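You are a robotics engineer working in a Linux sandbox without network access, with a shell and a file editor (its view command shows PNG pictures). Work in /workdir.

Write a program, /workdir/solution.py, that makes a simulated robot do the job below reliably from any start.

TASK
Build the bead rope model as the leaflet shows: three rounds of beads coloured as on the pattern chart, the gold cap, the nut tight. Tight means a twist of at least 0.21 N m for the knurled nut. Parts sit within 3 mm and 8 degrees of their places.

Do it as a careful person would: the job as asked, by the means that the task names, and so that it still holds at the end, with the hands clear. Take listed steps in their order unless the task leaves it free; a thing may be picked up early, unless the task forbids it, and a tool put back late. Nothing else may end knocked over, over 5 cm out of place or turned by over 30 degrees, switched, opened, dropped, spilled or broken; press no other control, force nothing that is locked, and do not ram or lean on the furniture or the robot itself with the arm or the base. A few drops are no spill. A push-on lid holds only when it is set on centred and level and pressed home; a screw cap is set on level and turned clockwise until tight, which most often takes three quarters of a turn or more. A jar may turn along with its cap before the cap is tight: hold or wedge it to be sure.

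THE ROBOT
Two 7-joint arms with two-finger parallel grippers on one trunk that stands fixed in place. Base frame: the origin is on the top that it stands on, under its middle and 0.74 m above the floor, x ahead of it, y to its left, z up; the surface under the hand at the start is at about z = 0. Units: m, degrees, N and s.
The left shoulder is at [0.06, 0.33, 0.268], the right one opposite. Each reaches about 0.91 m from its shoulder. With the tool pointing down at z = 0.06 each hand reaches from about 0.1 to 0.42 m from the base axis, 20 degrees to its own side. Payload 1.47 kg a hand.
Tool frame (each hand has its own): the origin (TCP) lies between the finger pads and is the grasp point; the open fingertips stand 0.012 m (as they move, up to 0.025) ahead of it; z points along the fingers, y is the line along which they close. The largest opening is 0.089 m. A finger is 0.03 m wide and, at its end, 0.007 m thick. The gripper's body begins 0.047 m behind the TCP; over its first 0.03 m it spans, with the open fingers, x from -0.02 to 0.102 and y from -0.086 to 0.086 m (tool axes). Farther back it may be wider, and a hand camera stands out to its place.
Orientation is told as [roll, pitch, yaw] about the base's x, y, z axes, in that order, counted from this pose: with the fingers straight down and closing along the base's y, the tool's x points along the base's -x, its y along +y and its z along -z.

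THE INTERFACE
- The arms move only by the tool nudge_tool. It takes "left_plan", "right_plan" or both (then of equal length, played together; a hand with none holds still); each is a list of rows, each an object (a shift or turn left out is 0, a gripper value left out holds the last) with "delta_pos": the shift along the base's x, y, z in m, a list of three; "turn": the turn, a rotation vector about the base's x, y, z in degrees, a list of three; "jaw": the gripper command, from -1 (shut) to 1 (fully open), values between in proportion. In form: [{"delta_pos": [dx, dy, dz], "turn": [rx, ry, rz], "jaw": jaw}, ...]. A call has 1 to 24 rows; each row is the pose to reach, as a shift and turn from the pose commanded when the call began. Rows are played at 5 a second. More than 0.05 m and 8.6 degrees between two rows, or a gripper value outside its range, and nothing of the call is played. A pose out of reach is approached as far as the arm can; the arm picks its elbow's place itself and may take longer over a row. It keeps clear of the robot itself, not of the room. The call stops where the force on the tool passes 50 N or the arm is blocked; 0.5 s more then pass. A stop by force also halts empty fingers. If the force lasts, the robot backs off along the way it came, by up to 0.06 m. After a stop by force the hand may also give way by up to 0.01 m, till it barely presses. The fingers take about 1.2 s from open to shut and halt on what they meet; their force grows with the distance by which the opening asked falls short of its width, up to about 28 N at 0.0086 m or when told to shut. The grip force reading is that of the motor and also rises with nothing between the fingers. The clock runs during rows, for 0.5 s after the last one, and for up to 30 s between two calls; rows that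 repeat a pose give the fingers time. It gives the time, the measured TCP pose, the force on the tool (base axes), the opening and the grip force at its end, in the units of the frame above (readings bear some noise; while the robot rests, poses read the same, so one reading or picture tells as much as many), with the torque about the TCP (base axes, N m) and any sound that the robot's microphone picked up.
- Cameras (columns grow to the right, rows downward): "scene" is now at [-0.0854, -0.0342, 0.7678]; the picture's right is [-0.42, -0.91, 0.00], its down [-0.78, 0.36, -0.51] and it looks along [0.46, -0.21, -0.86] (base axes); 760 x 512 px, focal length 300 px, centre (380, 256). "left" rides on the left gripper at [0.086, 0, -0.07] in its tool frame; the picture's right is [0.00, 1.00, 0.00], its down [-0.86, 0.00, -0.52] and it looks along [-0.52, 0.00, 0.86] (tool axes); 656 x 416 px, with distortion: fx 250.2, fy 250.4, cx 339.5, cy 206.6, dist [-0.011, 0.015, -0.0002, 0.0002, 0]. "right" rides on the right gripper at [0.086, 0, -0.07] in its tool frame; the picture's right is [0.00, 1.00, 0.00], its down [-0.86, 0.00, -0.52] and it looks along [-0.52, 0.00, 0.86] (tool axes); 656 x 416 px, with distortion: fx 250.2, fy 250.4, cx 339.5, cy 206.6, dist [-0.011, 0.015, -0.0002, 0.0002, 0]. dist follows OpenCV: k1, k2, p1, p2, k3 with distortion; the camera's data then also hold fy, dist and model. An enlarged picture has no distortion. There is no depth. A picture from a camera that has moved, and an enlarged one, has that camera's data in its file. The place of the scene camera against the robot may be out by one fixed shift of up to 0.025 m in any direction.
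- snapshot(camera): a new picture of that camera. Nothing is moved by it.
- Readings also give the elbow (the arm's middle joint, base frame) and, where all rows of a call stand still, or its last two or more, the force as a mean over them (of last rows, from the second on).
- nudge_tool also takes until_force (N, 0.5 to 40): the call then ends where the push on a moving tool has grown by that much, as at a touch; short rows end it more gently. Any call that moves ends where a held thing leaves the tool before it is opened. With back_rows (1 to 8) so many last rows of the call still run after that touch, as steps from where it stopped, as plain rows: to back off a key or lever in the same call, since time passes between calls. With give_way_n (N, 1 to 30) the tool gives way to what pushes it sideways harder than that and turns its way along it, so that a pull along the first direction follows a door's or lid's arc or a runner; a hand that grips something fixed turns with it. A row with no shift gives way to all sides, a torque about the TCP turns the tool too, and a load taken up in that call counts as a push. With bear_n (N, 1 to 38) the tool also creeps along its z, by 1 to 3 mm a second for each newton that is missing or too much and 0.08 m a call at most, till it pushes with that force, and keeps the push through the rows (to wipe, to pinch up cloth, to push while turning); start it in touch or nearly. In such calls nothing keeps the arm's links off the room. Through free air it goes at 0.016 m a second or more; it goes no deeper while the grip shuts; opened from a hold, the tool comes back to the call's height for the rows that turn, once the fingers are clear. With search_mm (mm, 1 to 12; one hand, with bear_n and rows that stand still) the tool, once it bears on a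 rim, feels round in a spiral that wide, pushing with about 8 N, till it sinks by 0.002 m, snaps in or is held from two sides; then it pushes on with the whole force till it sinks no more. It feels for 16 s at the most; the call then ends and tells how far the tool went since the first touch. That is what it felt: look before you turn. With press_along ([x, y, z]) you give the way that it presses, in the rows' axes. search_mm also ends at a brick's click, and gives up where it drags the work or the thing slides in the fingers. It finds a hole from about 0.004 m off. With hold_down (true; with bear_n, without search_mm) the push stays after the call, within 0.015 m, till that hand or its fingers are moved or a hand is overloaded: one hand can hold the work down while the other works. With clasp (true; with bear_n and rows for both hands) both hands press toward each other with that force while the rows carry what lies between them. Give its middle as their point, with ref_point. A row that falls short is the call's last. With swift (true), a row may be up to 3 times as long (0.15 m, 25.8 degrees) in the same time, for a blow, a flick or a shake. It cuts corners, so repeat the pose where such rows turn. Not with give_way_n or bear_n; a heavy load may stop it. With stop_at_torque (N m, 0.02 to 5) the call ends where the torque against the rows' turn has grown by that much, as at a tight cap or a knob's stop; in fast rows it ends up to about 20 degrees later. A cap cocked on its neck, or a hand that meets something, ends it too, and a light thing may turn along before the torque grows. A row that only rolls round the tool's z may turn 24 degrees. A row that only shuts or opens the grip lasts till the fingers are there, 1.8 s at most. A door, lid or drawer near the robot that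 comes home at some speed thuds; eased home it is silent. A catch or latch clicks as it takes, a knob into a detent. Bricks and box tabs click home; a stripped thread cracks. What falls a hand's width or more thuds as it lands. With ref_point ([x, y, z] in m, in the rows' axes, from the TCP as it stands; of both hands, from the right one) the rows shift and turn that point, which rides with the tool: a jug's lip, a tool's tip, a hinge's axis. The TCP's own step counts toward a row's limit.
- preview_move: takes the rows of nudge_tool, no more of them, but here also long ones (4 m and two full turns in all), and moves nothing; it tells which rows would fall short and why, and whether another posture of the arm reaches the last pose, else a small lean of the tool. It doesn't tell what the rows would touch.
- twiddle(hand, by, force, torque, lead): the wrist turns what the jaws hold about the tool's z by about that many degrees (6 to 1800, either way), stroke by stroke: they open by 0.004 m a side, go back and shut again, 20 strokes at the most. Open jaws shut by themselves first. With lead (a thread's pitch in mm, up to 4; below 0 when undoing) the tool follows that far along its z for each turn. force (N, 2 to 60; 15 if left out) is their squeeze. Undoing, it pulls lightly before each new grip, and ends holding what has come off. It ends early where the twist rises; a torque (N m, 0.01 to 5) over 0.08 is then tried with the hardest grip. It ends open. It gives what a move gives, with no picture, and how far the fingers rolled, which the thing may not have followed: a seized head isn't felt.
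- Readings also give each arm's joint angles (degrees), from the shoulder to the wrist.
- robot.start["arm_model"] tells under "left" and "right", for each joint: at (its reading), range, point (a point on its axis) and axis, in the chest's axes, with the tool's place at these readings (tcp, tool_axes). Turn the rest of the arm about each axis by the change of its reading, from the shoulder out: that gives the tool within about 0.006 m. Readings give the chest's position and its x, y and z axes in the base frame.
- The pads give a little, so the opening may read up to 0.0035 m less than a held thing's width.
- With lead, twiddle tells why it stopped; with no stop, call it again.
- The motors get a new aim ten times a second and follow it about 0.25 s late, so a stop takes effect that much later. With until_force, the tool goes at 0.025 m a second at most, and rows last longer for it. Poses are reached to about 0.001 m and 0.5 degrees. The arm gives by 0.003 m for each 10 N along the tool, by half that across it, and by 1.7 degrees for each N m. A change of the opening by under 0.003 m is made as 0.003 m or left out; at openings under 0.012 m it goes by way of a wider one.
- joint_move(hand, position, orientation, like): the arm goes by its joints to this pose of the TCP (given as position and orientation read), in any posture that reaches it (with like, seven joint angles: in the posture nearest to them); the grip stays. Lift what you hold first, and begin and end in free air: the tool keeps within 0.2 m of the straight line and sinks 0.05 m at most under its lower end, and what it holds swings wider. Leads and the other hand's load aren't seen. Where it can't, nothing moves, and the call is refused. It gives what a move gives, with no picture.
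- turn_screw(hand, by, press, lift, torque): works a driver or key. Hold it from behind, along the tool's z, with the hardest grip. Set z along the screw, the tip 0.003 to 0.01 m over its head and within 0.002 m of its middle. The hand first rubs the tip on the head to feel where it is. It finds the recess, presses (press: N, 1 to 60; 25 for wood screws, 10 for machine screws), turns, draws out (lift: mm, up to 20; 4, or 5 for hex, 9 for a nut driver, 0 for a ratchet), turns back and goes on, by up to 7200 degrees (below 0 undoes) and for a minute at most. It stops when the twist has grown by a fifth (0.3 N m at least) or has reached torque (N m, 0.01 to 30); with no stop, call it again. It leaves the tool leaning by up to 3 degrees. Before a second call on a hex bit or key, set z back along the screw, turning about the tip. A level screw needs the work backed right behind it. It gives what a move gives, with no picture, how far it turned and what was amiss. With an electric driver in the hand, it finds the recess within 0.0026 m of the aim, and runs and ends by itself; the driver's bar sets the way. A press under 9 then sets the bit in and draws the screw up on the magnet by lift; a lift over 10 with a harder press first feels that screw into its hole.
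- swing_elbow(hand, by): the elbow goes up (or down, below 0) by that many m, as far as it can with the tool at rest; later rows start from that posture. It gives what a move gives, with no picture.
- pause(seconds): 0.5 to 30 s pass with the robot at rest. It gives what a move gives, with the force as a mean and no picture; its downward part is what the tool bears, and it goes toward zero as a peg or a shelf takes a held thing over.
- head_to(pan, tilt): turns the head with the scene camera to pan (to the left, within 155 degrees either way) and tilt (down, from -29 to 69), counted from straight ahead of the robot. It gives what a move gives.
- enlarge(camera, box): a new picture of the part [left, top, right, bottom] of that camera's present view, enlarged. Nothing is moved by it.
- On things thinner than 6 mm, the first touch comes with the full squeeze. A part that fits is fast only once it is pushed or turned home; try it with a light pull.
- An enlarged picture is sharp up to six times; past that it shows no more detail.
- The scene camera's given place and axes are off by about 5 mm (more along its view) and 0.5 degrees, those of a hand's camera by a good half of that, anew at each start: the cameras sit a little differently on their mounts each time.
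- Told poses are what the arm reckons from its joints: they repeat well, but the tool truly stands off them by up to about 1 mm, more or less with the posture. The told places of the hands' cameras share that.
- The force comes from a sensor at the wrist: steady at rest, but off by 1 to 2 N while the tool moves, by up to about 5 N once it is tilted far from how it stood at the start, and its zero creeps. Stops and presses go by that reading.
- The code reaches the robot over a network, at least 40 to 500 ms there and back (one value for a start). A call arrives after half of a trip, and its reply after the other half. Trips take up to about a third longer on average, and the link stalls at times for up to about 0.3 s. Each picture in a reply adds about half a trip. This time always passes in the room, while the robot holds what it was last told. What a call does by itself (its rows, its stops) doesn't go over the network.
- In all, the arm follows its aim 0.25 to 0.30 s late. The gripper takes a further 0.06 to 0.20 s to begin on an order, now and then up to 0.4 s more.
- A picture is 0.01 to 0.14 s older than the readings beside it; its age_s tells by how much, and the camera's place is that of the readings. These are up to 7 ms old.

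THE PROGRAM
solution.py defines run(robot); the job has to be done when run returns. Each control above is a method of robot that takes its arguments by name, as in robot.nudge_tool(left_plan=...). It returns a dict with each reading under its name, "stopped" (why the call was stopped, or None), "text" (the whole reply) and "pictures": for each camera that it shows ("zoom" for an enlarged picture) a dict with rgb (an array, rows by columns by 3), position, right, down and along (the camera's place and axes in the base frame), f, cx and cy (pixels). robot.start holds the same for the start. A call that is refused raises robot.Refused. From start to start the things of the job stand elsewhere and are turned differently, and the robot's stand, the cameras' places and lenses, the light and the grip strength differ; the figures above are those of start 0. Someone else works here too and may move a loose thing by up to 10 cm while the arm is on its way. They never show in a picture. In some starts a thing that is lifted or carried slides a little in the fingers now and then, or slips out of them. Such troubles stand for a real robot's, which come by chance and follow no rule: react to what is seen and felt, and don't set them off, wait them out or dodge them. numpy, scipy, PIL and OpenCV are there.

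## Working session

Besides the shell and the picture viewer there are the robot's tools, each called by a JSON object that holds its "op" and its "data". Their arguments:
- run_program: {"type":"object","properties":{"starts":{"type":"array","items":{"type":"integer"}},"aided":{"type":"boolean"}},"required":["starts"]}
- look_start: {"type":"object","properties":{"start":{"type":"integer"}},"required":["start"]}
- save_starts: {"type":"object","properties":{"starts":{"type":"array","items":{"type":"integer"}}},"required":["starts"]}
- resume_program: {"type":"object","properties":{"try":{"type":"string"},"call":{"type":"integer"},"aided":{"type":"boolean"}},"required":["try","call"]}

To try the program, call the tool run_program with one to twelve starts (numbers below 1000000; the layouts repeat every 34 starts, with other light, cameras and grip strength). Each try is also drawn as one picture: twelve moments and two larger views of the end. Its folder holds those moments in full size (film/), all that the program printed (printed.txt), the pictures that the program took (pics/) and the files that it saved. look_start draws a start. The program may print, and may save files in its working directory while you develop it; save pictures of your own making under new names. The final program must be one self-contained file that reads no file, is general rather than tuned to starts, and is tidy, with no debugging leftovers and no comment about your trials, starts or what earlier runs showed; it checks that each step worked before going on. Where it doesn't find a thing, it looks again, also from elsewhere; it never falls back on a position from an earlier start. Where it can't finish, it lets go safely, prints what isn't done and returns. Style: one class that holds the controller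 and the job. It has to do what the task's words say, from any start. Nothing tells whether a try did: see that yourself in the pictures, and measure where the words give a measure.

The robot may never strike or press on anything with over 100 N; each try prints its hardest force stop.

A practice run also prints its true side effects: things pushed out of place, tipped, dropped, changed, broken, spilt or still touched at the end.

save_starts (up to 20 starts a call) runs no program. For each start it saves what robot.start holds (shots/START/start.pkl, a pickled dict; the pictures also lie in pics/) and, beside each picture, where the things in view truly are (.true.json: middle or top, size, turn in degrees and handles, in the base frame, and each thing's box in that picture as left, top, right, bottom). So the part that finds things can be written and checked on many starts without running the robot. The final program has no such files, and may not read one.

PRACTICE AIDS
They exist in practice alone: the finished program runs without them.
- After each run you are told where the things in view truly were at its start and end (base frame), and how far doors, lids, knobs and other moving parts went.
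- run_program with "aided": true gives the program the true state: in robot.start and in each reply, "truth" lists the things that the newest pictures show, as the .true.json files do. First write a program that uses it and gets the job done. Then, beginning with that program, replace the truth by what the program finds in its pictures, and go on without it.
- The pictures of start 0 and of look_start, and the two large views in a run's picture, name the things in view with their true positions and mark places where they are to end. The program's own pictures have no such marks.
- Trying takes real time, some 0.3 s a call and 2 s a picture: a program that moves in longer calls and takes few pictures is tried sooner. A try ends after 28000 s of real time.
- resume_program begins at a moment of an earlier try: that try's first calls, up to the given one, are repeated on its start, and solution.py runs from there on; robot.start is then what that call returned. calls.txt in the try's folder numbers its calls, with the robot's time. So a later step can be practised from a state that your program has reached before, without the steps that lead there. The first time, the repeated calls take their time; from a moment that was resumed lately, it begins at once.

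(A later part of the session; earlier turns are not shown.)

View /workdir/v/a.png

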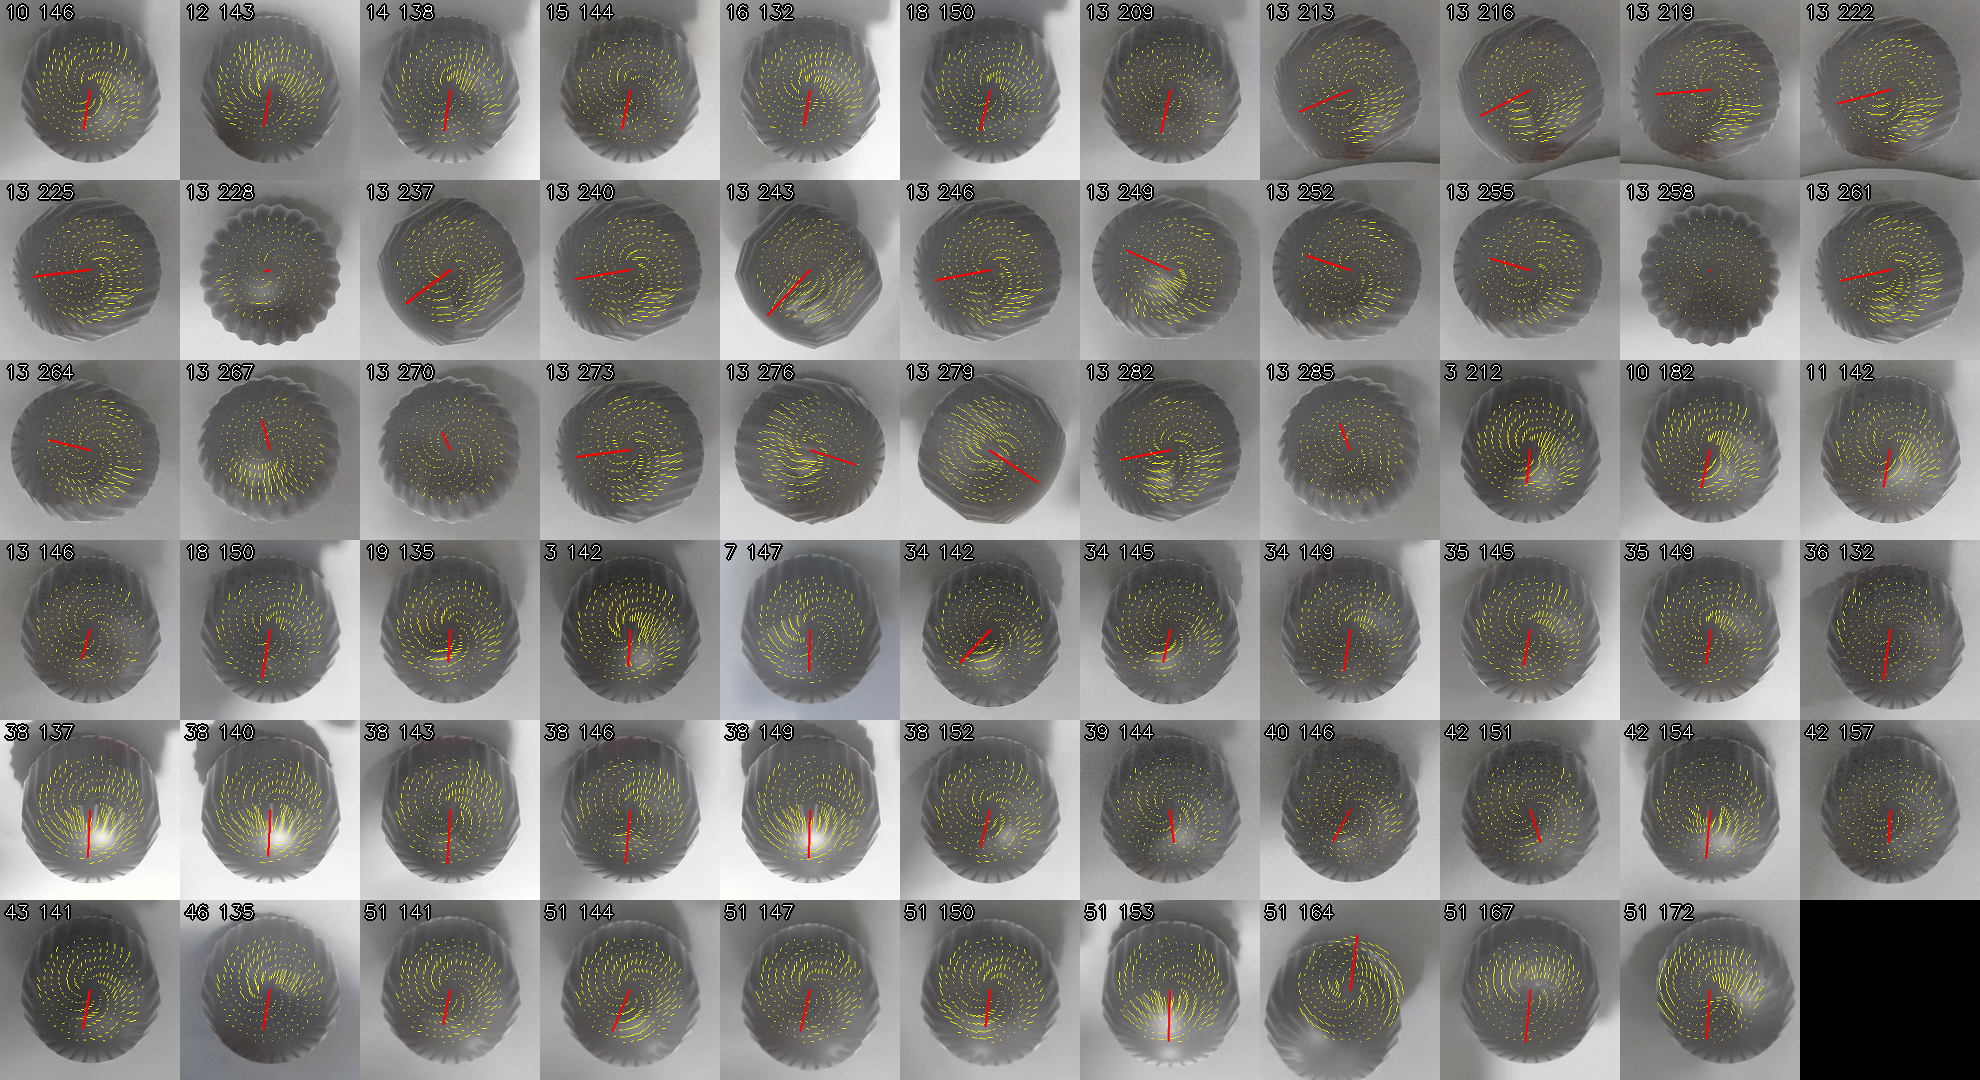

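```bash
cd /workdir; ls; wc -l parts/*; cat mk.sh; cat parts/00_head.py parts/10_motion.py
```

```text
ba.pkl
ba.py
ba2.py
e5.npy
ed.py
ld.py
lib.py
m1.py
m2.py
m3.py
m4.py
m5.py
m6.py
m7.py
mk.sh
mkres.py
mont.py
nl.py
nl2.py
off.py
parts
parts_019
parts_021
parts_024
pics
runs
sh.py
shots
slips.py
solution.py
start0
survey.pkl
t1.py
t10.py
t11.py
t12.py
t13.pkl
t13.py
t14.py
t15.py
t16.py
t17.py
t18.py
t19.py
t1b.py
t2.py
t20.py
t21.py
t22.py
t23.py
t24.pkl
t24.py
t25.py
t26.py
t27.py
t28.py
t29.py
t3.py
t30.py
t31.py
t32.py
t33.py
t34.py
t35.py
t36.py
t37.py
t4.py
t5.py
t6.py
t7.py
t8.py
t9.py
tr.py
v
    86 parts/00_head.py
   279 parts/10_motion.py
   298 parts/20_vision.py
   226 parts/25_fit.py
   199 parts/30_map.py
   476 parts/40_job.py
    53 parts/90_dev.py
    37 parts/91_run.py
    27 parts/92_ba.py
    60 parts/93_drop.py
    24 parts/94_exp.py
  1765 total
#!/bin/bash
cd /workdir
if [ "$1" = final ]; then cat parts/[0-8]*.py > solution.py; else cat parts/[0-8]*.py parts/90_dev.py parts/${1:-91_run.py} > solution.py; fi
python3 -m pyflakes solution.py 2>/dev/null; python3 -c "import ast;ast.parse(open('solution.py').read())"; wc -l solution.py
"""Builds the bead rope model: three rounds of beads as on the chart, the gold cap and the nut.

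The right hand does the work and is guided by its own camera. A pose is [x, y, z, yaw, pitch] of
the TCP (m, degrees); a positive pitch raises the hand's camera side.
"""
from functools import partial
from itertools import product
from types import SimpleNamespace

import cv2
import numpy as np
from scipy.optimize import least_squares, minimize
from scipy.spatial import ConvexHull
from scipy.spatial.transform import Rotation

UP = np.array([0.0, 0.0, 1.0])
FINGERS_DOWN = np.diag([-1.0, 1.0, -1.0])

# The arms. A twist is the hand's yaw counted from its bearing as seen from the shoulder.
TWISTS = np.arange(20.0, 331.0, 10.0)
SHOULDER_HEIGHT, WRIST_BACK, WRIST_RANGE = 0.268, 0.247, (0.215, 0.70)
HOME, HOME_ANGLES = (0.52, -0.33, 0.36), [0, -3, 0, 99, 0, 85]
LEFT_PARKED = np.array([0.27, 0.17, 0.55, 20.0, 0.0])
LOOKOUTS = [(0.42, -0.27, 0.36), (0.28, -0.12, 0.36), (0.45, -0.48, 0.36)]
TRAVEL_HEIGHTS, FREE_RADIUS = (0.19, 0.24, 0.30, 0.36), 0.55
HOVER = np.array([0, 0, 0.06, 0, 0])
GRIP_OPENING, SPARE_OPENING, WIDEST_OPENING = 0.01, 0.015, 0.089

# The stand: a wooden disc with six pins round a rod. Shapes are solids of revolution, as (radius, height) pairs.
STAND_SHAPE = [(0.0677, 0.012), (0.0677, 0.02), (0.057, 0.028)]
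STAND_RADIUS, STAND_FLOOR = 0.068, 0.026
PIN_RING, PIN_RADIUS, PIN_TOP = 0.033, 0.0025, 0.102
ROD_RADIUS, ROD_TOP = 0.003, 0.135
CAP_SEAT, NUT_SEAT, VIEW_HEIGHT = 0.092, 0.127, 0.2

# The nut: the hand's height and twist on it, the push (N) that keeps the stand from turning along, and torques (N m)
# that exceed the 0.21 asked for by the sensor's noise and by a good margin.
NUT_GRIP, NUT_TWIST, NUT_PRESS = 0.149, 310, 8
TIGHT_TORQUE, AMPLE_TORQUE = 0.225, 0.26

# The parts. A part's middle lies on its axis, at the height `middle` over its foot; it is gripped there, where it is
# `width` wide, with the fingertips `depth` lower. Its rings are the circles that show as edges on its top.
BEAD = SimpleNamespace(radius=0.0144, height=0.022, middle=0.011, width=0.0288, depth=0.0065,
                       shape=[(0.0144 - 0.0042 * abs(t) ** 2.7, 0.011 * (t + 1)) for t in np.linspace(-1, 1, 11)],
                       rings=[(0.0102, 0.0222), (0.0049, 0.0222)])
CAP = SimpleNamespace(radius=0.0405, height=0.035, middle=0.029, width=0.022, depth=0.006,
                      shape=[(0.0403, 0.001), (0.0405, 0.007), (0.038, 0.0158)],
                      rings=[(0.0379, 0.0158), (0.01, 0.0351), (0.0038, 0.0351)])
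NUT = SimpleNamespace(radius=0.0153, height=0.026, middle=0.011, width=0.0306, depth=0.007,
                      shape=[(0.01, 0), (0.01465, 0.005), (0.015, 0.0161), (0.012, 0.0236), (0.006, 0.0258)], rings=[])
COLOURS = ("pink", "yellow", "teal")
PARTS = dict(dict.fromkeys(COLOURS, BEAD), cap=CAP, nut=NUT)
HUES = {"pink": (-45, 0), "yellow": (31, 68), "teal": (160, 205), "wood": (8, 30)}
BLOB_HEIGHT = 0.012

# The two leaning boards. Marks are (across, up, half width, half height, brightness) of their drawings.
BOARD_LEAN, BOARD_HEIGHT, BOARD_DEPTH = np.radians(60), 0.30, 0.2
CHART_DOTS = np.array([[(0.0275 + 0.0303 * np.cos(k * np.pi / 3), 0.0536 + 0.0923 * row + 0.0303 * np.sin(k * np.pi / 3))
                        for k in range(6)] for row in range(3)])
BOARDS = {
    "chart": (0.17, [(u, v, 0.014, 0.014, 0.25) for u, v in CHART_DOTS.reshape(-1, 2)]
              + [(-0.055, v, 0.008, 0.015, 0.4) for v in CHART_DOTS[:, 0, 1] + 0.012]),
    "leaflet": (0.42, [(-0.153, 0.183, 0.043, 0.031, 0.15), (-0.051, 0.19, 0.043, 0.037, 0.4),
                       (0.052, 0.195, 0.04, 0.042, 0.4), (0.153, 0.197, 0.038, 0.044, 0.4),
                       (-0.152, 0.062, 0.036, 0.045, 0.4), (-0.051, 0.074, 0.018, 0.018, 0.15),
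                       (-0.051, 0.015, 0.045, 0.03, 0.5), (0.052, 0.066, 0.044, 0.046, 0.15),
                       (0.154, 0.071, 0.046, 0.046, 0.15)]),
}


class BeadRope:
    """The controller and the job."""

    def __init__(self, robot):
        self.robot, self.state = robot, dict(robot.start)
        self.arm = robot.start["arm_model"]["right"]
        self.shoulders = {hand: np.array(robot.start["arm_model"][hand]["point"][0][:2]) for hand in ("left", "right")}
        self.lenses = {hand: self.lens_of(robot.start["pictures"][hand], hand) for hand in ("left", "right")}
        self.mount = {hand: np.zeros(6) for hand in ("left", "right")}
        self.white, self.calibrated, self.stand_sure = {}, False, False
        self.boards, self.stand, self.things, self.visited = {}, None, [], []
        self.lookouts, self.not_found = list(LOOKOUTS), 0
        self.plan, self.filled = None, [0] * 6
        self.capped, self.nut_on, self.snug, self.torques = False, False, False, []
        self.held, self.failed_grips = None, []

    # ------------------------------------------------------------------ moving

    def order(self, control, **arguments):
        reply = getattr(self.robot, control)(**arguments)
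        self.state.update(reply)
        return reply

    def tool(self, hand="right"):
        """The measured place and axes of a hand's TCP."""
        turn = Rotation.from_euler("xyz", self.state[hand + "_orientation"], degrees=True)
        return np.array(self.state[hand + "_position"], float), turn.as_matrix() @ FINGERS_DOWN

    def pose(self, hand="right"):
        _, pitch, yaw = self.state[hand + "_orientation"]
        return np.array([*self.state[hand + "_position"], yaw, pitch])

    def width(self, hand="right"):
        return self.state[hand + "_gripper_width"]

    @staticmethod
    def unit(degrees):
        angle = np.radians(degrees)
        return np.stack([np.cos(angle), np.sin(angle), np.zeros_like(angle)], -1)

    @staticmethod
    def axes_of(poses):
        return Rotation.from_euler("yz", np.asarray(poses)[..., [4, 3]], degrees=True).as_matrix() @ FINGERS_DOWN

    @staticmethod
    def raised(pose, height):
        return np.array([pose[0], pose[1], height, pose[3], pose[4]])

    @staticmethod
    def fingertip(width):
        """How far the fingertips stand ahead of the TCP at this opening."""
        return np.sqrt(0.055 ** 2 - (width / 2 - 0.009) ** 2) - 0.0299

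    def bearing(self, place, hand="right"):
        dx, dy = np.moveaxis(np.asarray(place)[..., :2] - self.shoulders[hand], -1, 0)
        return np.degrees(np.arctan2(dy, dx))

    def polar_radius(self, place, hand="right"):
        return np.linalg.norm(place[..., :2] - self.shoulders[hand], axis=-1)

    def polar(self, pose, hand="right"):
        """A pose as bearing, radius, height, twist and pitch about the shoulder.

        A twist near the wrist's stop is counted on the side on which the wrist now is.
        """
        bearing = self.bearing(pose, hand)
        least = 15 if self.state[hand + "_joint angles"][6] * (1 if hand == "right" else -1) < 0 else -25
        twist = (pose[3] - bearing - least) % 360 + least
        return np.array([bearing, self.polar_radius(pose, hand), pose[2], twist, pose[4]])

    def from_polar(self, polar, hand="right"):
        bearing, radius, height, twist, pitch = polar
        return np.array([*(self.shoulders[hand] + radius * self.unit(bearing)[:2]), height, bearing + twist, pitch])

    def workable(self, poses):
        """Those of the poses that have the wrist within its range, and don't point so far outward that it flips."""
        fingers = self.axes_of(poses)[:, :, 2]
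        wrists, outward = poses[:, :3] - WRIST_BACK * fingers, (fingers * self.unit(self.bearing(poses))).sum(1)
        radius, twist = self.polar_radius(wrists), (poses[:, 3] - self.bearing(poses)) % 360
        return poses[(radius > WRIST_RANGE[0]) & (np.hypot(radius, wrists[:, 2] - SHOULDER_HEIGHT) < WRIST_RANGE[1])
                     & (twist > TWISTS[0] - 5) & (twist < TWISTS[-1] + 5) & (outward < np.clip(radius, 0.35, 0.6))]

    def drawn_in(self, pose):
        """The pose, moved along its bearing and tilted back to where the hand can swing and turn freely."""
        polar = self.polar(pose)
        polar[4] = np.clip(polar[4], -20, 20)
        polar[1] = np.clip(polar[1], 0.27, np.sqrt(WRIST_RANGE[1] ** 2 - (pose[2] + WRIST_BACK - SHOULDER_HEIGHT) ** 2) - 0.02)
        return self.from_polar(polar)

    def path(self, ways, hand="right", step=0.04, turn=8.0):
        """Poses from the present one through the given ones, on arcs about the shoulder and within the wrist's range."""
        poses, start = [], self.polar(self.pose(hand), hand)
        for way in ways:
            end = self.polar(way, hand)
            bearing, radius, height, twist, pitch = end - start
            length = np.linalg.norm([np.radians(bearing) * max(start[1], end[1]), radius, height])
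            count = int(np.ceil(max(length / step, np.hypot(bearing + twist, pitch) / turn, 1)))
            poses += [self.from_polar(polar, hand) for polar in np.linspace(start, end, count + 1)[1:]]
            start = end
        return np.array(poses)

    def rows(self, poses, hand="right", opening=None):
        place, axes = self.tool(hand)
        turns = Rotation.from_matrix(self.axes_of(poses) @ axes.T).as_rotvec(degrees=True)
        jaw = {} if opening is None else {"jaw": self.jaw(opening)}
        return [{"delta_pos": (pose[:3] - place).tolist(), "turn": turn.tolist(), **jaw} for pose, turn in zip(poses, turns)]

    @staticmethod
    def jaw(opening):
        return float(np.clip(opening / 0.0445 - 1, -1, 1))

    def go(self, *ways, hand="right", opening=None, step=0.04, **options):
        """Moves through the poses; gives the reason why it was stopped, or None."""
        poses = self.path(ways, hand, step)
        for part in np.array_split(poses, int(np.ceil(len(poses) / 22))):
            stopped = self.order("nudge_tool", **{hand + "_plan": self.rows(part, hand, opening)}, **options)["stopped"]
            if stopped:
                return stopped
        return None

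    def arm_points(self, angles):
        """The TCP and a point on each of the tool's axes, at these joint angles of the right arm."""
        points = self.arm["tcp"] + 0.2 * np.vstack([np.zeros(3), self.arm["tool_axes"]])
        for point, axis, change in list(zip(self.arm["point"], self.arm["axis"], angles - np.array(self.arm["at"])))[::-1]:
            points = point + Rotation.from_rotvec(np.multiply(axis, change), degrees=True).apply(points - point)
        return points

    def right_posture(self):
        """With the tool at rest, turns the upper arm back till the elbow is over the line from shoulder to hand."""
        angles = np.array(self.state["right_joint angles"], float)
        place, orientation, wanted = self.state["right_position"], self.state["right_orientation"], self.arm_points(angles)
        if abs(angles[2]) < 18:
            return
        for third in np.linspace(angles[2], 0, int(abs(angles[2]) / 22) + 2)[1:]:
            others = least_squares(lambda rest: (self.arm_points(np.insert(rest, 2, third)) - wanted).ravel(), np.delete(angles, 2))
            angles = np.insert(others.x, 2, third)
            low, high = np.transpose(self.arm["range"])
            if others.cost > 1e-6 or (angles < low).any() or (angles > high).any():
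                return
            try:
                self.order("joint_move", hand="right", position=place, orientation=orientation, like=angles.tolist())
            except self.robot.Refused:
                return

    def is_wound_up(self):
        """Tells whether the right arm's wrist has flipped over or its upper arm has turned far aside."""
        angles = self.state["right_joint angles"]
        return angles[5] < 0 or abs(angles[2]) > 60

    def unwind(self):
        """Brings the right arm back to its plain posture, high over the desk."""
        twist = np.clip(self.polar(self.pose())[3], TWISTS[0], TWISTS[-1])
        self.go(self.drawn_in(self.pose()), self.drawn_in(self.raised(self.pose(), HOME[2])), np.array([*HOME, twist, 0]))
        self.order("joint_move", hand="right", position=list(HOME), orientation=[0, 0, (twist + 180) % 360 - 180],
                   like=[*HOME_ANGLES, 180 - twist])

    def settle(self, pose):
        """Goes to a pose close by, exactly."""
        for _ in range(4):
            stopped = self.go(pose, pose, step=0.01)
            if stopped or np.linalg.norm(self.pose()[:2] - pose[:2]) < 0.00035:
                return stopped
        return None

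    def set_opening(self, opening, hand="right"):
        self.order("nudge_tool", **{hand + "_plan": [{"jaw": self.jaw(opening)}] * 2})

    def in_reach(self, ways, hand="right"):
        poses = self.path(ways, hand, step=0.15, turn=35)
        return "every row is in reach" in self.robot.preview_move(**{hand + "_plan": self.rows(poses, hand)})["text"]

    # ------------------------------------------------------------------ keeping clear

    @classmethod
    def solid(cls, shape, count=60):
        """Points on the circles of a solid of revolution."""
        circle = cls.unit(np.arange(count) * 360 / count)
        return np.concatenate([radius * circle + height * UP for radius, height in shape])

    @staticmethod
    def balls(points, radius):
        points = np.reshape(points, (-1, 3))
        return np.column_stack([points, np.full(len(points), radius)])

    def pin_foot(self, pin):
        """Where a pin stands on the desk's plane; no pin means the centre rod."""
        middle = self.stand * [1, 1, 0]
        return middle if pin is None else middle + PIN_RING * self.unit(self.stand[2] + 60.0 * pin)

    def bead_seat(self, pin, level):
        return self.pin_foot(pin) + UP * (STAND_FLOOR + (level + 0.5) * BEAD.height)

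    def stand_balls(self):
        """Balls (x, y, z, radius) that cover the stand and what is on it."""
        middle = self.pin_foot(None)
        balls = [self.balls(middle + self.solid([(0.056, 0.016)], 24), 0.014)]
        for pin, top, radius in [(pin, PIN_TOP, PIN_RADIUS) for pin in range(6)] + [(None, ROD_TOP, ROD_RADIUS)]:
            balls.append(self.balls(self.pin_foot(pin) + np.arange(top - radius, STAND_FLOOR, -0.004)[:, None] * UP, radius))
        balls.append(self.balls([self.bead_seat(pin, level) for pin in range(6) for level in range(self.filled[pin])],
                                BEAD.radius))
        if self.capped:
            balls.append(self.balls(middle + self.solid([(CAP.radius - 0.008, 0.102)], 18), 0.009))
        if self.nut_on:
            balls.append(self.balls(middle + (NUT_SEAT + NUT.radius) * UP, NUT.radius))
        return np.vstack(balls)

    def robot_balls(self):
        """Balls that cover the right arm's column and the mast: its round foot, the plate over that and its pole."""
        heights = np.arange(0, 0.3, 0.02)[:, None] * UP
        foot = self.solid([(0.047, z) for z in (0.003, 0.018, 0.033)] + [(0.037, z) for z in (0.048, 0.063)], 36)
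        plate = list(product(np.linspace(-0.085, 0.065, 16), (-0.018, 0.018), (0.085, 0.097)))
        return np.vstack([self.balls(np.append(self.shoulders["right"], 0) + heights, 0.062),
                          self.balls(foot, 0.003), self.balls(plate, 0.01), self.balls(heights + 0.1 * UP, 0.022)])

    def board_balls(self, name):
        """Balls that cover a board: its face, closely near the desk, and the two sides of its prop."""
        def face(half, count, heights):
            return self.board_points(self.boards[name], np.array(list(product(np.linspace(-half, half, count), heights))))

        half, back = BOARDS[name][0] / 2, self.unit(self.boards[name][2] + 90)
        sides = face(half - 0.008, 2, np.linspace(0, BOARD_HEIGHT, 12))
        depths = (BOARD_DEPTH - 0.6 * sides[:, 2:]) * np.linspace(0.2, 1, 8)
        return np.vstack([self.balls(face(half, int(half / 0.004), np.arange(0, 0.05, 0.004)), 0.002),
                          self.balls(face(half, int(half / 0.01), np.linspace(0.06, BOARD_HEIGHT, 13)), 0.008),
                          self.balls(sides[:, None] + depths[..., None] * back, 0.008)])

    def room_balls(self):
        """Balls that cover the robot, the boards and, far from the arm, a fence round the part of the desk known to be free."""
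        balls = [self.robot_balls()]
        known = [self.shoulders["right"], np.zeros(2)] + [thing.place[:2] for thing in self.things] + self.visited
        if self.stand is not None:
            known += list(self.stand_points()[:, :2])
        for name in self.boards:
            balls.append(self.board_balls(name))
            known += list(self.board_corners(name)[:, :2])
        corners = (np.array(known)[:, None] + 0.125 * self.unit(np.arange(0, 360, 15.0))[:, :2]).reshape(-1, 2)
        corners = corners[ConvexHull(corners).vertices]
        fence = np.concatenate([np.linspace(a, b, int(np.linalg.norm(b - a) / 0.03) + 1, endpoint=False)
                                for a, b in zip(corners, np.roll(corners, -1, 0))])
        fence = fence[self.polar_radius(fence) > FREE_RADIUS]
        balls += [self.balls(np.column_stack([fence, np.full(len(fence), z)]), 0.04) for z in np.arange(0.02, 0.45, 0.06)]
        return np.vstack(balls)

    def obstacles(self, but=None):
        balls = [self.room_balls()] + ([] if self.stand is None else [self.stand_balls()])
        for thing in self.things:
            foot = thing.place * [1, 1, 0]
            if thing.kind == "cap":
                balls.append(self.balls(foot + self.solid([(CAP.radius - 0.007, 0.007)], 18), 0.008))
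            if thing is not but:
                balls.append(self.balls(foot + UP * PARTS[thing.kind].middle, PARTS[thing.kind].width / 2 + 0.001))
        return np.vstack(balls)

    def clearance(self, poses, opening, balls, load=False):
        """For each pose, the least distance between the hand and the balls."""
        face, tip = opening / 2, self.fingertip(opening)
        boxes = [(-0.016, 0.016, face, face + 0.008 + 0.41 * back, tip - back - 0.005, tip - back)
                 for back in np.arange(0, 0.04, 0.005)]
        boxes += [(-0.019, 0.019, 0.01, face + 0.022, tip - 0.05, tip - 0.04), (-0.02, 0.02, 0.01, face + 0.042, -0.09, tip - 0.05),
                  (-0.02, 0.02, -0.05, 0.05, -0.077, -0.047), (-0.04, 0.04, -0.055, 0.055, -0.17, -0.077),
                  (-0.046, 0.046, -0.046, 0.046, -0.3, -0.17), (0.0, 0.11, -0.02, 0.02, -0.13, -0.055)]
        if load:
            radius = PARTS[self.held.kind].radius
            x, _, z = self.held.middle
            boxes.append((x - radius, x + radius, -radius, radius, z, z + PARTS[self.held.kind].middle))
        low, high = np.array(boxes)[:, ::2], np.array(boxes)[:, 1::2]
        gaps = []
        for pose in poses:
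            axes = self.axes_of(pose)
            local = (balls[:, :3] - pose[:3]) @ axes
            near = (np.hypot(local[:, 0], local[:, 1]) < 0.14 + balls[:, 3]) & (local[:, 2] < 0.08 + balls[:, 3])
            local = local[near, None]
            local[..., 1] = np.abs(local[..., 1])
            outside = np.linalg.norm(np.maximum(np.maximum(low - local, local - high), 0), axis=2)
            gaps.append((outside - balls[near, 3:]).min(initial=0.025))
        return np.array(gaps)

    def route(self, goal, opening):
        """Two raised poses that lead to the goal over everything on the desk, as low as is safe; None if there are none."""
        def gates(pose, height):
            polar = self.polar(self.drawn_in(self.raised(pose, max(height, pose[2]))))
            shifts = [(0, 0), (15, 0), (30, 0)] if polar[0] > 55 else [(0, 0), (5, 0), (0, 0.6 * (polar[1] - 0.35))]
            return [self.from_polar(polar - [aside, inward, 0, 0, 0]) for aside, inward in shifts]

        start, balls, load = self.pose(), self.obstacles(), self.held is not None
        needed = min(0.012, self.clearance(np.array([start, goal]), opening, balls, load).min() - 0.003)
        best, least = None, min(needed, 0.005)
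        for height in TRAVEL_HEIGHTS:
            for ways in product(gates(start, height), gates(goal, height)):
                gap = self.clearance(self.path([*ways, goal], step=0.02), opening, balls, load).min()
                if gap > needed:
                    return ways
                if gap > least:
                    best, least = ways, gap
        return best
```

```bash
cd /workdir; cat parts/20_vision.py
```

```text
    # ------------------------------------------------------------------ pictures

    def lens_of(self, picture, hand):
        """A hand camera's place and axes in the tool frame, with its focal length, centre and size."""
        place, axes = self.tool(hand)
        facing = Rotation.from_matrix(np.array([picture[name] for name in ("right", "down", "along")]).T).as_matrix()
        return SimpleNamespace(place=(picture["position"] - place) @ axes, axes=axes.T @ facing, f=picture["f"],
                               centre=np.array([picture["cx"], picture["cy"]]), size=np.array(picture["rgb"].shape[1::-1]))

    def view_from(self, tool, opening, hand="right", lens=None):
        """The geometry of a picture taken at this place and axes of the TCP, with a mask of the hand's own fingers."""
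        lens = lens or self.lenses[hand]
        place, axes = tool
        view = SimpleNamespace(f=lens.f, centre=lens.centre, size=lens.size, hand=hand, tool=tool,
                               told=(place + axes @ self.lenses[hand].place, axes @ self.lenses[hand].axes),
                               fingers=np.zeros(lens.size[::-1], np.uint8))
        face, tip = opening / 2, self.fingertip(opening)
        pad = [(x, face + thick, tip - back) for x in (-0.015, 0.015) for thick, back in ((0, 0), (0.007, 0), (0, 0.04), (0.014, 0.04))]
        links = [(x, y, z) for x in (-0.018, 0.018) for y, z in (
            (face + 0.002, tip - 0.04), (face + 0.018, tip - 0.038), (face + 0.037, tip - 0.06), (0.05, -0.09), (0.012, -0.08))]
        margin = 0.0005 if self.calibrated and hand == "right" else 0.005
        for part in (pad, links):
            for side in (-1, 1):
                self.paint(view, view.fingers, place + np.multiply(part, [1, side, 1]) @ axes.T, margin)
        return view

    def make_view(self, picture, hand="right"):
        """A picture just taken, undistorted and white-balanced, with its geometry."""
        lens = self.lens_of(picture, hand)
        view = self.view_from(self.tool(hand), self.width(hand), hand, lens)
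        rgb = np.asarray(picture["rgb"], np.float32) / 255
        if picture.get("dist") is not None:
            matrix = np.array([[lens.f, 0, lens.centre[0]], [0, lens.f, lens.centre[1]], [0, 0, 1]])
            told = matrix + np.diag([0, picture.get("fy", lens.f) - lens.f, 0])
            maps = cv2.initUndistortRectifyMap(told, np.asarray(picture["dist"], float), None, matrix,
                                               tuple(map(int, lens.size)), cv2.CV_32FC1)
            rgb = cv2.remap(rgb, *maps, cv2.INTER_LINEAR, borderMode=cv2.BORDER_REPLICATE)
            view.fingers[(np.minimum(*maps) < 0) | (maps[0] > lens.size[0] - 1) | (maps[1] > lens.size[1] - 1)] = 1
        if hand not in self.white:
            _, saturation, value = cv2.split(cv2.cvtColor(rgb, cv2.COLOR_RGB2HSV))
            grey = rgb[(saturation < 0.3) & (value > 0.2) & (value < 0.9)]
            self.white[hand] = np.median(grey / grey.mean(1, keepdims=True), 0) if len(grey) else np.ones(3, np.float32)
        view.rgb = rgb / self.white[hand]
        view.hsv = cv2.cvtColor(cv2.GaussianBlur(view.rgb, (0, 0), 0.6), cv2.COLOR_RGB2HSV)
        view.hsv[..., 0] = (view.hsv[..., 0] + 90) % 360 - 90
        return view

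    def look(self, hand="right"):
        return self.make_view(self.robot.snapshot(camera=hand)["pictures"][hand], hand)

    def look_closely(self, points):
        """An enlarged picture of these points, taken at rest."""
        self.order("pause", seconds=0.5)
        whole = self.view_from(self.tool(), self.width())
        pixels = self.project(whole, points).clip(0, whole.size)
        share = np.clip((np.ptp(pixels, axis=0) / whole.size).max(), 0.17, 1)
        corner = np.clip((pixels.min(0) + pixels.max(0) - share * whole.size) / 2, 0, (1 - share) * whole.size)
        box = [int(value) for value in (*corner, *(corner + share * whole.size))]
        return self.make_view(self.robot.enlarge(camera="right", box=box)["pictures"]["zoom"])

    def camera(self, view, mount=None):
        """Place and axes of a view's camera, corrected by how it sits on its mount."""
        mount = self.mount[view.hand] if mount is None else mount
        place, axes = view.told
        return place + axes @ mount[:3], axes @ Rotation.from_rotvec(mount[3:]).as_matrix()

    def project(self, view, points, mount=None):
        place, axes = self.camera(view, mount)
        local = (points - place) @ axes
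        return view.centre + view.f * local[..., :2] / np.maximum(local[..., 2:], 1e-3)

    def on_level(self, view, pixel, height):
        """Where a pixel's ray meets a level plane, or None."""
        place, axes = self.camera(view)
        ray = axes @ np.append((pixel - view.centre) / view.f, 1)
        return place + ray * (height - place[2]) / ray[2] if ray[2] < -0.2 * np.linalg.norm(ray) else None

    def scale(self, view, points):
        """Pixels to a metre at these points."""
        place, axes = self.camera(view)
        return view.f / np.maximum((points - place) @ axes[:, 2], 1e-3)

    def paint(self, view, mask, points, margin=0.0):
        """Marks the picture of the points' convex hull, grown by the margin, in a mask."""
        place, axes = self.camera(view)
        points = (points[:, None] + margin * np.vstack([axes.T[:2], -axes.T[:2]])).reshape(-1, 3)
        depth = (points - place) @ axes[:, 2]
        ahead, behind = points[depth >= 0.01], points[depth < 0.01]
        if not len(ahead):
            return
        if len(behind):
            share = (depth[depth >= 0.01, None] - 0.01) / (depth[depth >= 0.01, None] - depth[depth < 0.01])
            ahead = np.vstack([ahead, (ahead[:, None] + share[..., None] * (behind - ahead[:, None])).reshape(-1, 3)])
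        hull = cv2.convexHull(np.round(self.project(view, ahead)).clip(-30000, 30000).astype(np.int32))
        cv2.fillConvexPoly(mask, hull, 1)
        cv2.polylines(mask, [hull], True, 1, 2)

    @staticmethod
    def unmasked(view, pixels, mask, border=2):
        inside = ((pixels >= border) & (pixels < view.size - 1 - border)).all(-1)
        column, row = np.moveaxis(np.clip(pixels + 0.5, 0, view.size - 1).astype(int), -1, 0)
        return inside & (mask[row, column] == 0)

    @staticmethod
    def sample(image, pixels):
        flat = np.float32(pixels).reshape(len(pixels), -1, 2)
        values = cv2.remap(image, flat[..., 0], flat[..., 1], cv2.INTER_LINEAR, borderMode=cv2.BORDER_REPLICATE)
        return values.reshape(pixels.shape[:-1] + image.shape[2:])

    @staticmethod
    def tinted(hsv, name):
        low, high = HUES[name]
        least = {"wood": 0.2, "yellow": 0.4}.get(name, 0.3)
        return (hsv[..., 0] > low) & (hsv[..., 0] < high) & (hsv[..., 1] > least) & (hsv[..., 2] > 0.07)

    # ------------------------------------------------------------------ the boards

    @classmethod
    def board_points(cls, pose, spots):
        """Points (across, up) of a board that stands at pose = [x, y, heading of its lower edge]."""
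        pose = np.asarray(pose)[..., None, :]
        slope = cls.unit(pose[..., 2] + 90) * np.cos(BOARD_LEAN) + UP * np.sin(BOARD_LEAN)
        return pose * [1, 1, 0] + spots[:, :1] * cls.unit(pose[..., 2]) + spots[:, 1:] * slope

    def board_corners(self, name):
        """The corners of a board, from a bead's height up, and the points on the desk under its upper ones."""
        half = BOARDS[name][0] / 2
        front = self.board_points(self.boards[name], np.array(list(product((-half, half), (BEAD.height, BOARD_HEIGHT)))))
        return np.vstack([front, front[1::2] * [1, 1, 0]])

    def find_board(self, name, views):
        """The pose at which the board's drawings match the views best, or None."""
        width, marks = BOARDS[name]

        def pattern(pitch):
            across, up = np.arange(pitch / 2, width, pitch) - width / 2, np.arange(pitch / 2, 0.27, pitch)
            spots = np.stack(np.meshgrid(across, up), -1).reshape(-1, 2)
            shade = np.ones(len(spots))
            for u, v, a, b, level in marks:
                depth = (1 - np.linalg.norm((spots - (u, v)) / (a, b), axis=1)) * min(a, b)
                shade = np.minimum(shade, 1 - (1 - level) * np.clip(0.5 + depth / 0.008, 0, 1))
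            return spots, shade

        def score(poses, spots, shade):
            points, total = self.board_points(poses, spots), 0
            for view, image in zip(views, images):
                pixels = self.project(view, points)
                seen = self.unmasked(view, pixels, view.fingers)
                count = seen.sum(-1, keepdims=True) + 1e-6
                values = self.sample(image, pixels.clip(-9, 9999))
                a, b = ((x - (x * seen).sum(-1, keepdims=True) / count) * seen for x in (values, shade))
                match = (a * b).sum(-1) / np.sqrt(((a * a).sum(-1) + 0.02 * count[:, 0]) * ((b * b).sum(-1) + 0.01))
                total = total + np.maximum(match, 0) ** 3 * count[:, 0] / len(shade)
            return total

        images = [np.log(cv2.GaussianBlur(view.rgb.min(2), (0, 0), 1.5) + 0.03) for view in views]
        step = width / 12
        grid = np.stack(np.meshgrid(np.arange(0.2, 1.0, step), np.arange(-0.7, 0.4, step), np.arange(-60, 61, 10)), -1)
        grid = grid.reshape(-1, 3)
        grid[:, 2] += np.degrees(np.arctan2(grid[:, 1], grid[:, 0])) - 60
        spots, shade = pattern(width / 20)
        coarse = np.concatenate([np.flatnonzero(part)[::max(part.sum() // 25, 1)] for part in (shade < 0.5, shade > 0.95)])
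        scores = np.concatenate([score(part, spots[coarse], shade[coarse])
                                 for part in np.array_split(grid, len(grid) // 2000 + 1)])
        near = grid[np.argsort(-scores)[:300]]
        near = near[np.argsort(-score(near, spots, shade))[:4]]
        best = min((minimize(lambda pose: -score(pose[None], spots, shade)[0], start, method="Nelder-Mead",
                             options={"initial_simplex": start + np.vstack([np.zeros(3), np.diag([0.01, 0.01, 5])]),
                                      "xatol": 0.05, "fatol": 0.002}) for start in near), key=lambda result: result.fun)
        return best.x if -best.fun > 0.5 else None

    def read_chart(self, views):
        """The colours of the three rounds, anticlockwise from the chart's right; None if a dot is unclear."""
        around = np.array([(0, 0), (1, 0), (-1, 0), (0, 1), (0, -1)]) * 0.004
        points = self.board_points(self.boards["chart"], (CHART_DOTS[:, :, None] + around).reshape(-1, 2))
        votes = np.zeros((len(COLOURS), len(points)))
        for view in views:
            pixels = self.project(view, points)
            hsv = self.sample(view.hsv, pixels.clip(-9, 9999))
            votes += [self.tinted(hsv, colour) & self.unmasked(view, pixels, view.fingers) for colour in COLOURS]
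        votes = votes.reshape(len(COLOURS), 3, 6, -1).sum(-1)
        if (votes.max(0) < np.maximum(4, 0.75 * votes.sum(0))).any():
            return None
        return [[COLOURS[k] for k in row] for row in votes.argmax(0)]

    # ------------------------------------------------------------------ things on the desk

    def blind_mask(self, view):
        """Pixels in which the desk isn't seen: the fingers, the boards and the stand."""
        mask = view.fingers.copy()
        for name in self.boards:
            self.paint(view, mask, self.board_corners(name)[:4], 0.003)
        if self.held is not None:
            self.paint(view, mask, self.held_points(view.tool, 0.003))
        if self.stand is not None:
            shape = [(PIN_RING + BEAD.radius, z) for z in (STAND_FLOOR, STAND_FLOOR + BEAD.height * max(self.filled))]
            self.paint(view, mask, self.pin_foot(None) + self.solid(shape, 24), 0.002)
            if self.capped:
                self.paint(view, mask, self.pin_foot(None) + self.solid([(CAP.radius, 0.09), (CAP.radius, 0.13)], 24), 0.002)
        return mask

    def blobs(self, view, kind, mask, blind, split=True):
        """The round patches of a mask that are as large as a part of this kind would be there."""
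        found, near_blind = [], cv2.dilate(blind, np.ones((3, 3), np.uint8))
        for contour in cv2.findContours(np.uint8(mask & (blind == 0)), cv2.RETR_EXTERNAL, cv2.CHAIN_APPROX_NONE)[0]:
            hull = cv2.convexHull(contour)
            moments = cv2.moments(hull)
            if moments["m00"] < 20:
                continue
            pixel = np.array([moments["m10"], moments["m01"]]) / moments["m00"]
            place = self.on_level(view, pixel, BLOB_HEIGHT)
            if place is None or not (-0.2 < place[0] < 1.0 and -0.85 < place[1] < 0.4):
                continue
            slant = np.hypot(1, np.linalg.norm(pixel - view.centre) / view.f)
            radius = PARTS[kind].radius * self.scale(view, place)
            size = (moments["m00"] + cv2.arcLength(hull, True) / 2) / (np.pi * radius ** 2 * slant)
            spread = np.linalg.eigvalsh([[moments["mu20"], moments["mu11"]], [moments["mu11"], moments["mu02"]]])
            cut = 1 - self.unmasked(view, contour[:, 0].astype(float), near_blind, 1).mean()
            if 0.55 < size < 1.55 and spread[1] < (1.5 * slant) ** 2 * spread[0] and cut < 0.15:
                if self.stands_out(view, kind, contour[:, 0] - pixel, pixel):
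                    found.append(SimpleNamespace(kind=kind, place=place, range=np.linalg.norm(place - self.camera(view)[0])))
            elif split and 1 < size < 6 and radius > 6:
                for piece in self.pieces(view, contour, 0.65 * radius):
                    found += self.blobs(view, kind, piece, blind, split=False)
        return found

    def stands_out(self, view, kind, spokes, pixel):
        """Tells a part from a shadow or a stain: it has a sharp outline, and the nut is dark and grey all over."""
        outward = spokes / (np.linalg.norm(spokes, axis=1, keepdims=True) + 1e-9)
        inner, outer = (np.log(self.sample(view.rgb, pixel + spokes + step * outward) + 0.03) for step in (-2.5, 3))
        sharpness = np.median(np.linalg.norm(outer - inner, axis=1))
        if kind != "nut":
            return sharpness > 0.3
        return sharpness > 0.5 and np.median(self.sample(view.hsv, pixel + 0.6 * spokes)[:, 1]) < 0.25

    @staticmethod
    def pieces(view, contour, neck):
        """Masks of the parts of a patch that hang together by narrow necks."""
        patch = cv2.drawContours(np.zeros_like(view.fingers), [contour], 0, 1, -1)
        count, cores = cv2.connectedComponents(np.uint8(cv2.distanceTransform(patch, cv2.DIST_L2, 5) > neck))
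        return [cv2.distanceTransform(np.uint8(cores != core), cv2.DIST_L2, 5) < neck for core in range(1, count)]

    def masks(self, view):
        """For each kind of part, masks of the pixels that have its colour, the widest last."""
        masks = {colour: [self.tinted(view.hsv, colour)] for colour in COLOURS}
        value = view.hsv[..., 2]
        span = int(6 * NUT.radius * view.f / self.camera(view)[0][2]) | 1
        desk = cv2.morphologyEx(value, cv2.MORPH_CLOSE, np.ones((span, span), np.uint8))
        plain = (view.hsv[..., 1] < 0.4) & ~np.any([mask[0] for mask in masks.values()], 0) | (value < 0.07)
        return dict(masks, cap=masks["yellow"], nut=[(value < share * desk) & plain for share in (0.35, 0.45, 0.55)])

    def detect(self, view):
        """The loose beads, the cap and the nut that a view shows. The dark nut isn't sought in the shade under the boards."""
        blind, shaded = self.blind_mask(view), self.blind_mask(view)
        for name in self.boards:
            self.paint(view, shaded, self.board_corners(name), 0.003)
        found = self.agreed([blob for kind, masks in self.masks(view).items() for mask in masks
                             for blob in self.blobs(view, kind, mask, shaded if kind == "nut" else blind)], 0.015)
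        taken = [(self.shoulders["right"], 0.08), (np.zeros(2), 0.06)] + [(s.place[:2], 0.024) for s in found if s.kind != "nut"]
        if self.stand is not None:
            taken.append((self.stand[:2], STAND_RADIUS))
        return [seen for seen in found
                if seen.kind != "nut" or all(np.linalg.norm(seen.place[:2] - place) > gap for place, gap in taken)]

    @staticmethod
    def agreed(sightings, spread):
        """Groups sightings of the same kind and place; gives each group's mean, the best seen first."""
        groups = []
        for seen in sorted(sightings, key=lambda s: s.range):
            group = next((g for g in groups if g[0].kind == seen.kind and np.linalg.norm(g[0].place - seen.place) < spread), None)
            groups.append([seen]) if group is None else group.append(seen)
        things = [SimpleNamespace(kind=g[0].kind, axis=UP, votes=len(g), range=g[0].range,
                                  place=np.average([s.place for s in g], 0, [s.range ** -4 for s in g])) for g in groups]
        return sorted(things, key=lambda thing: (-thing.votes, thing.range))

    def spot_stand(self, views):
        """The middle of the wooden disc on the grey desk, roughly, or None. Once known, it is sought near its last place."""
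        step = 0.004
        grid = np.stack(np.meshgrid(np.arange(0.05, 0.9, step), np.arange(-0.75, 0.3, step), [0.02], indexing="ij"), -1)[:, :, 0]
        offsets = np.arange(-23, 24) * step
        radius = np.hypot(*np.meshgrid(offsets, offsets))
        rim, beside = np.float32((radius > 0.046) & (radius < 0.066)), np.float32((radius > 0.072) & (radius < 0.09))
        wood, seen = np.zeros(grid.shape[:2], np.float32), np.zeros(grid.shape[:2], np.float32)
        for view in views:
            blind = view.fingers.copy()
            for name in self.boards:
                self.paint(view, blind, self.board_corners(name), 0.003)
            pixels = self.project(view, grid).clip(-9, 9999)
            clear = self.unmasked(view, pixels, blind)
            seen += clear
            wood += clear * self.sample(np.float32(self.tinted(view.hsv, "wood")), pixels)
        shares = [cv2.filter2D(wood / np.maximum(seen, 1), -1, kernel / kernel.sum()) for kernel in (rim, beside)]
        match = shares[0] - shares[1]
        if self.stand is not None:
            match[np.linalg.norm(grid[..., :2] - self.stand[:2], axis=2) > 0.15] = 0
        best = np.unravel_index(match.argmax(), match.shape)
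        return grid[best][:2] if match[best] > 0.3 else None
```

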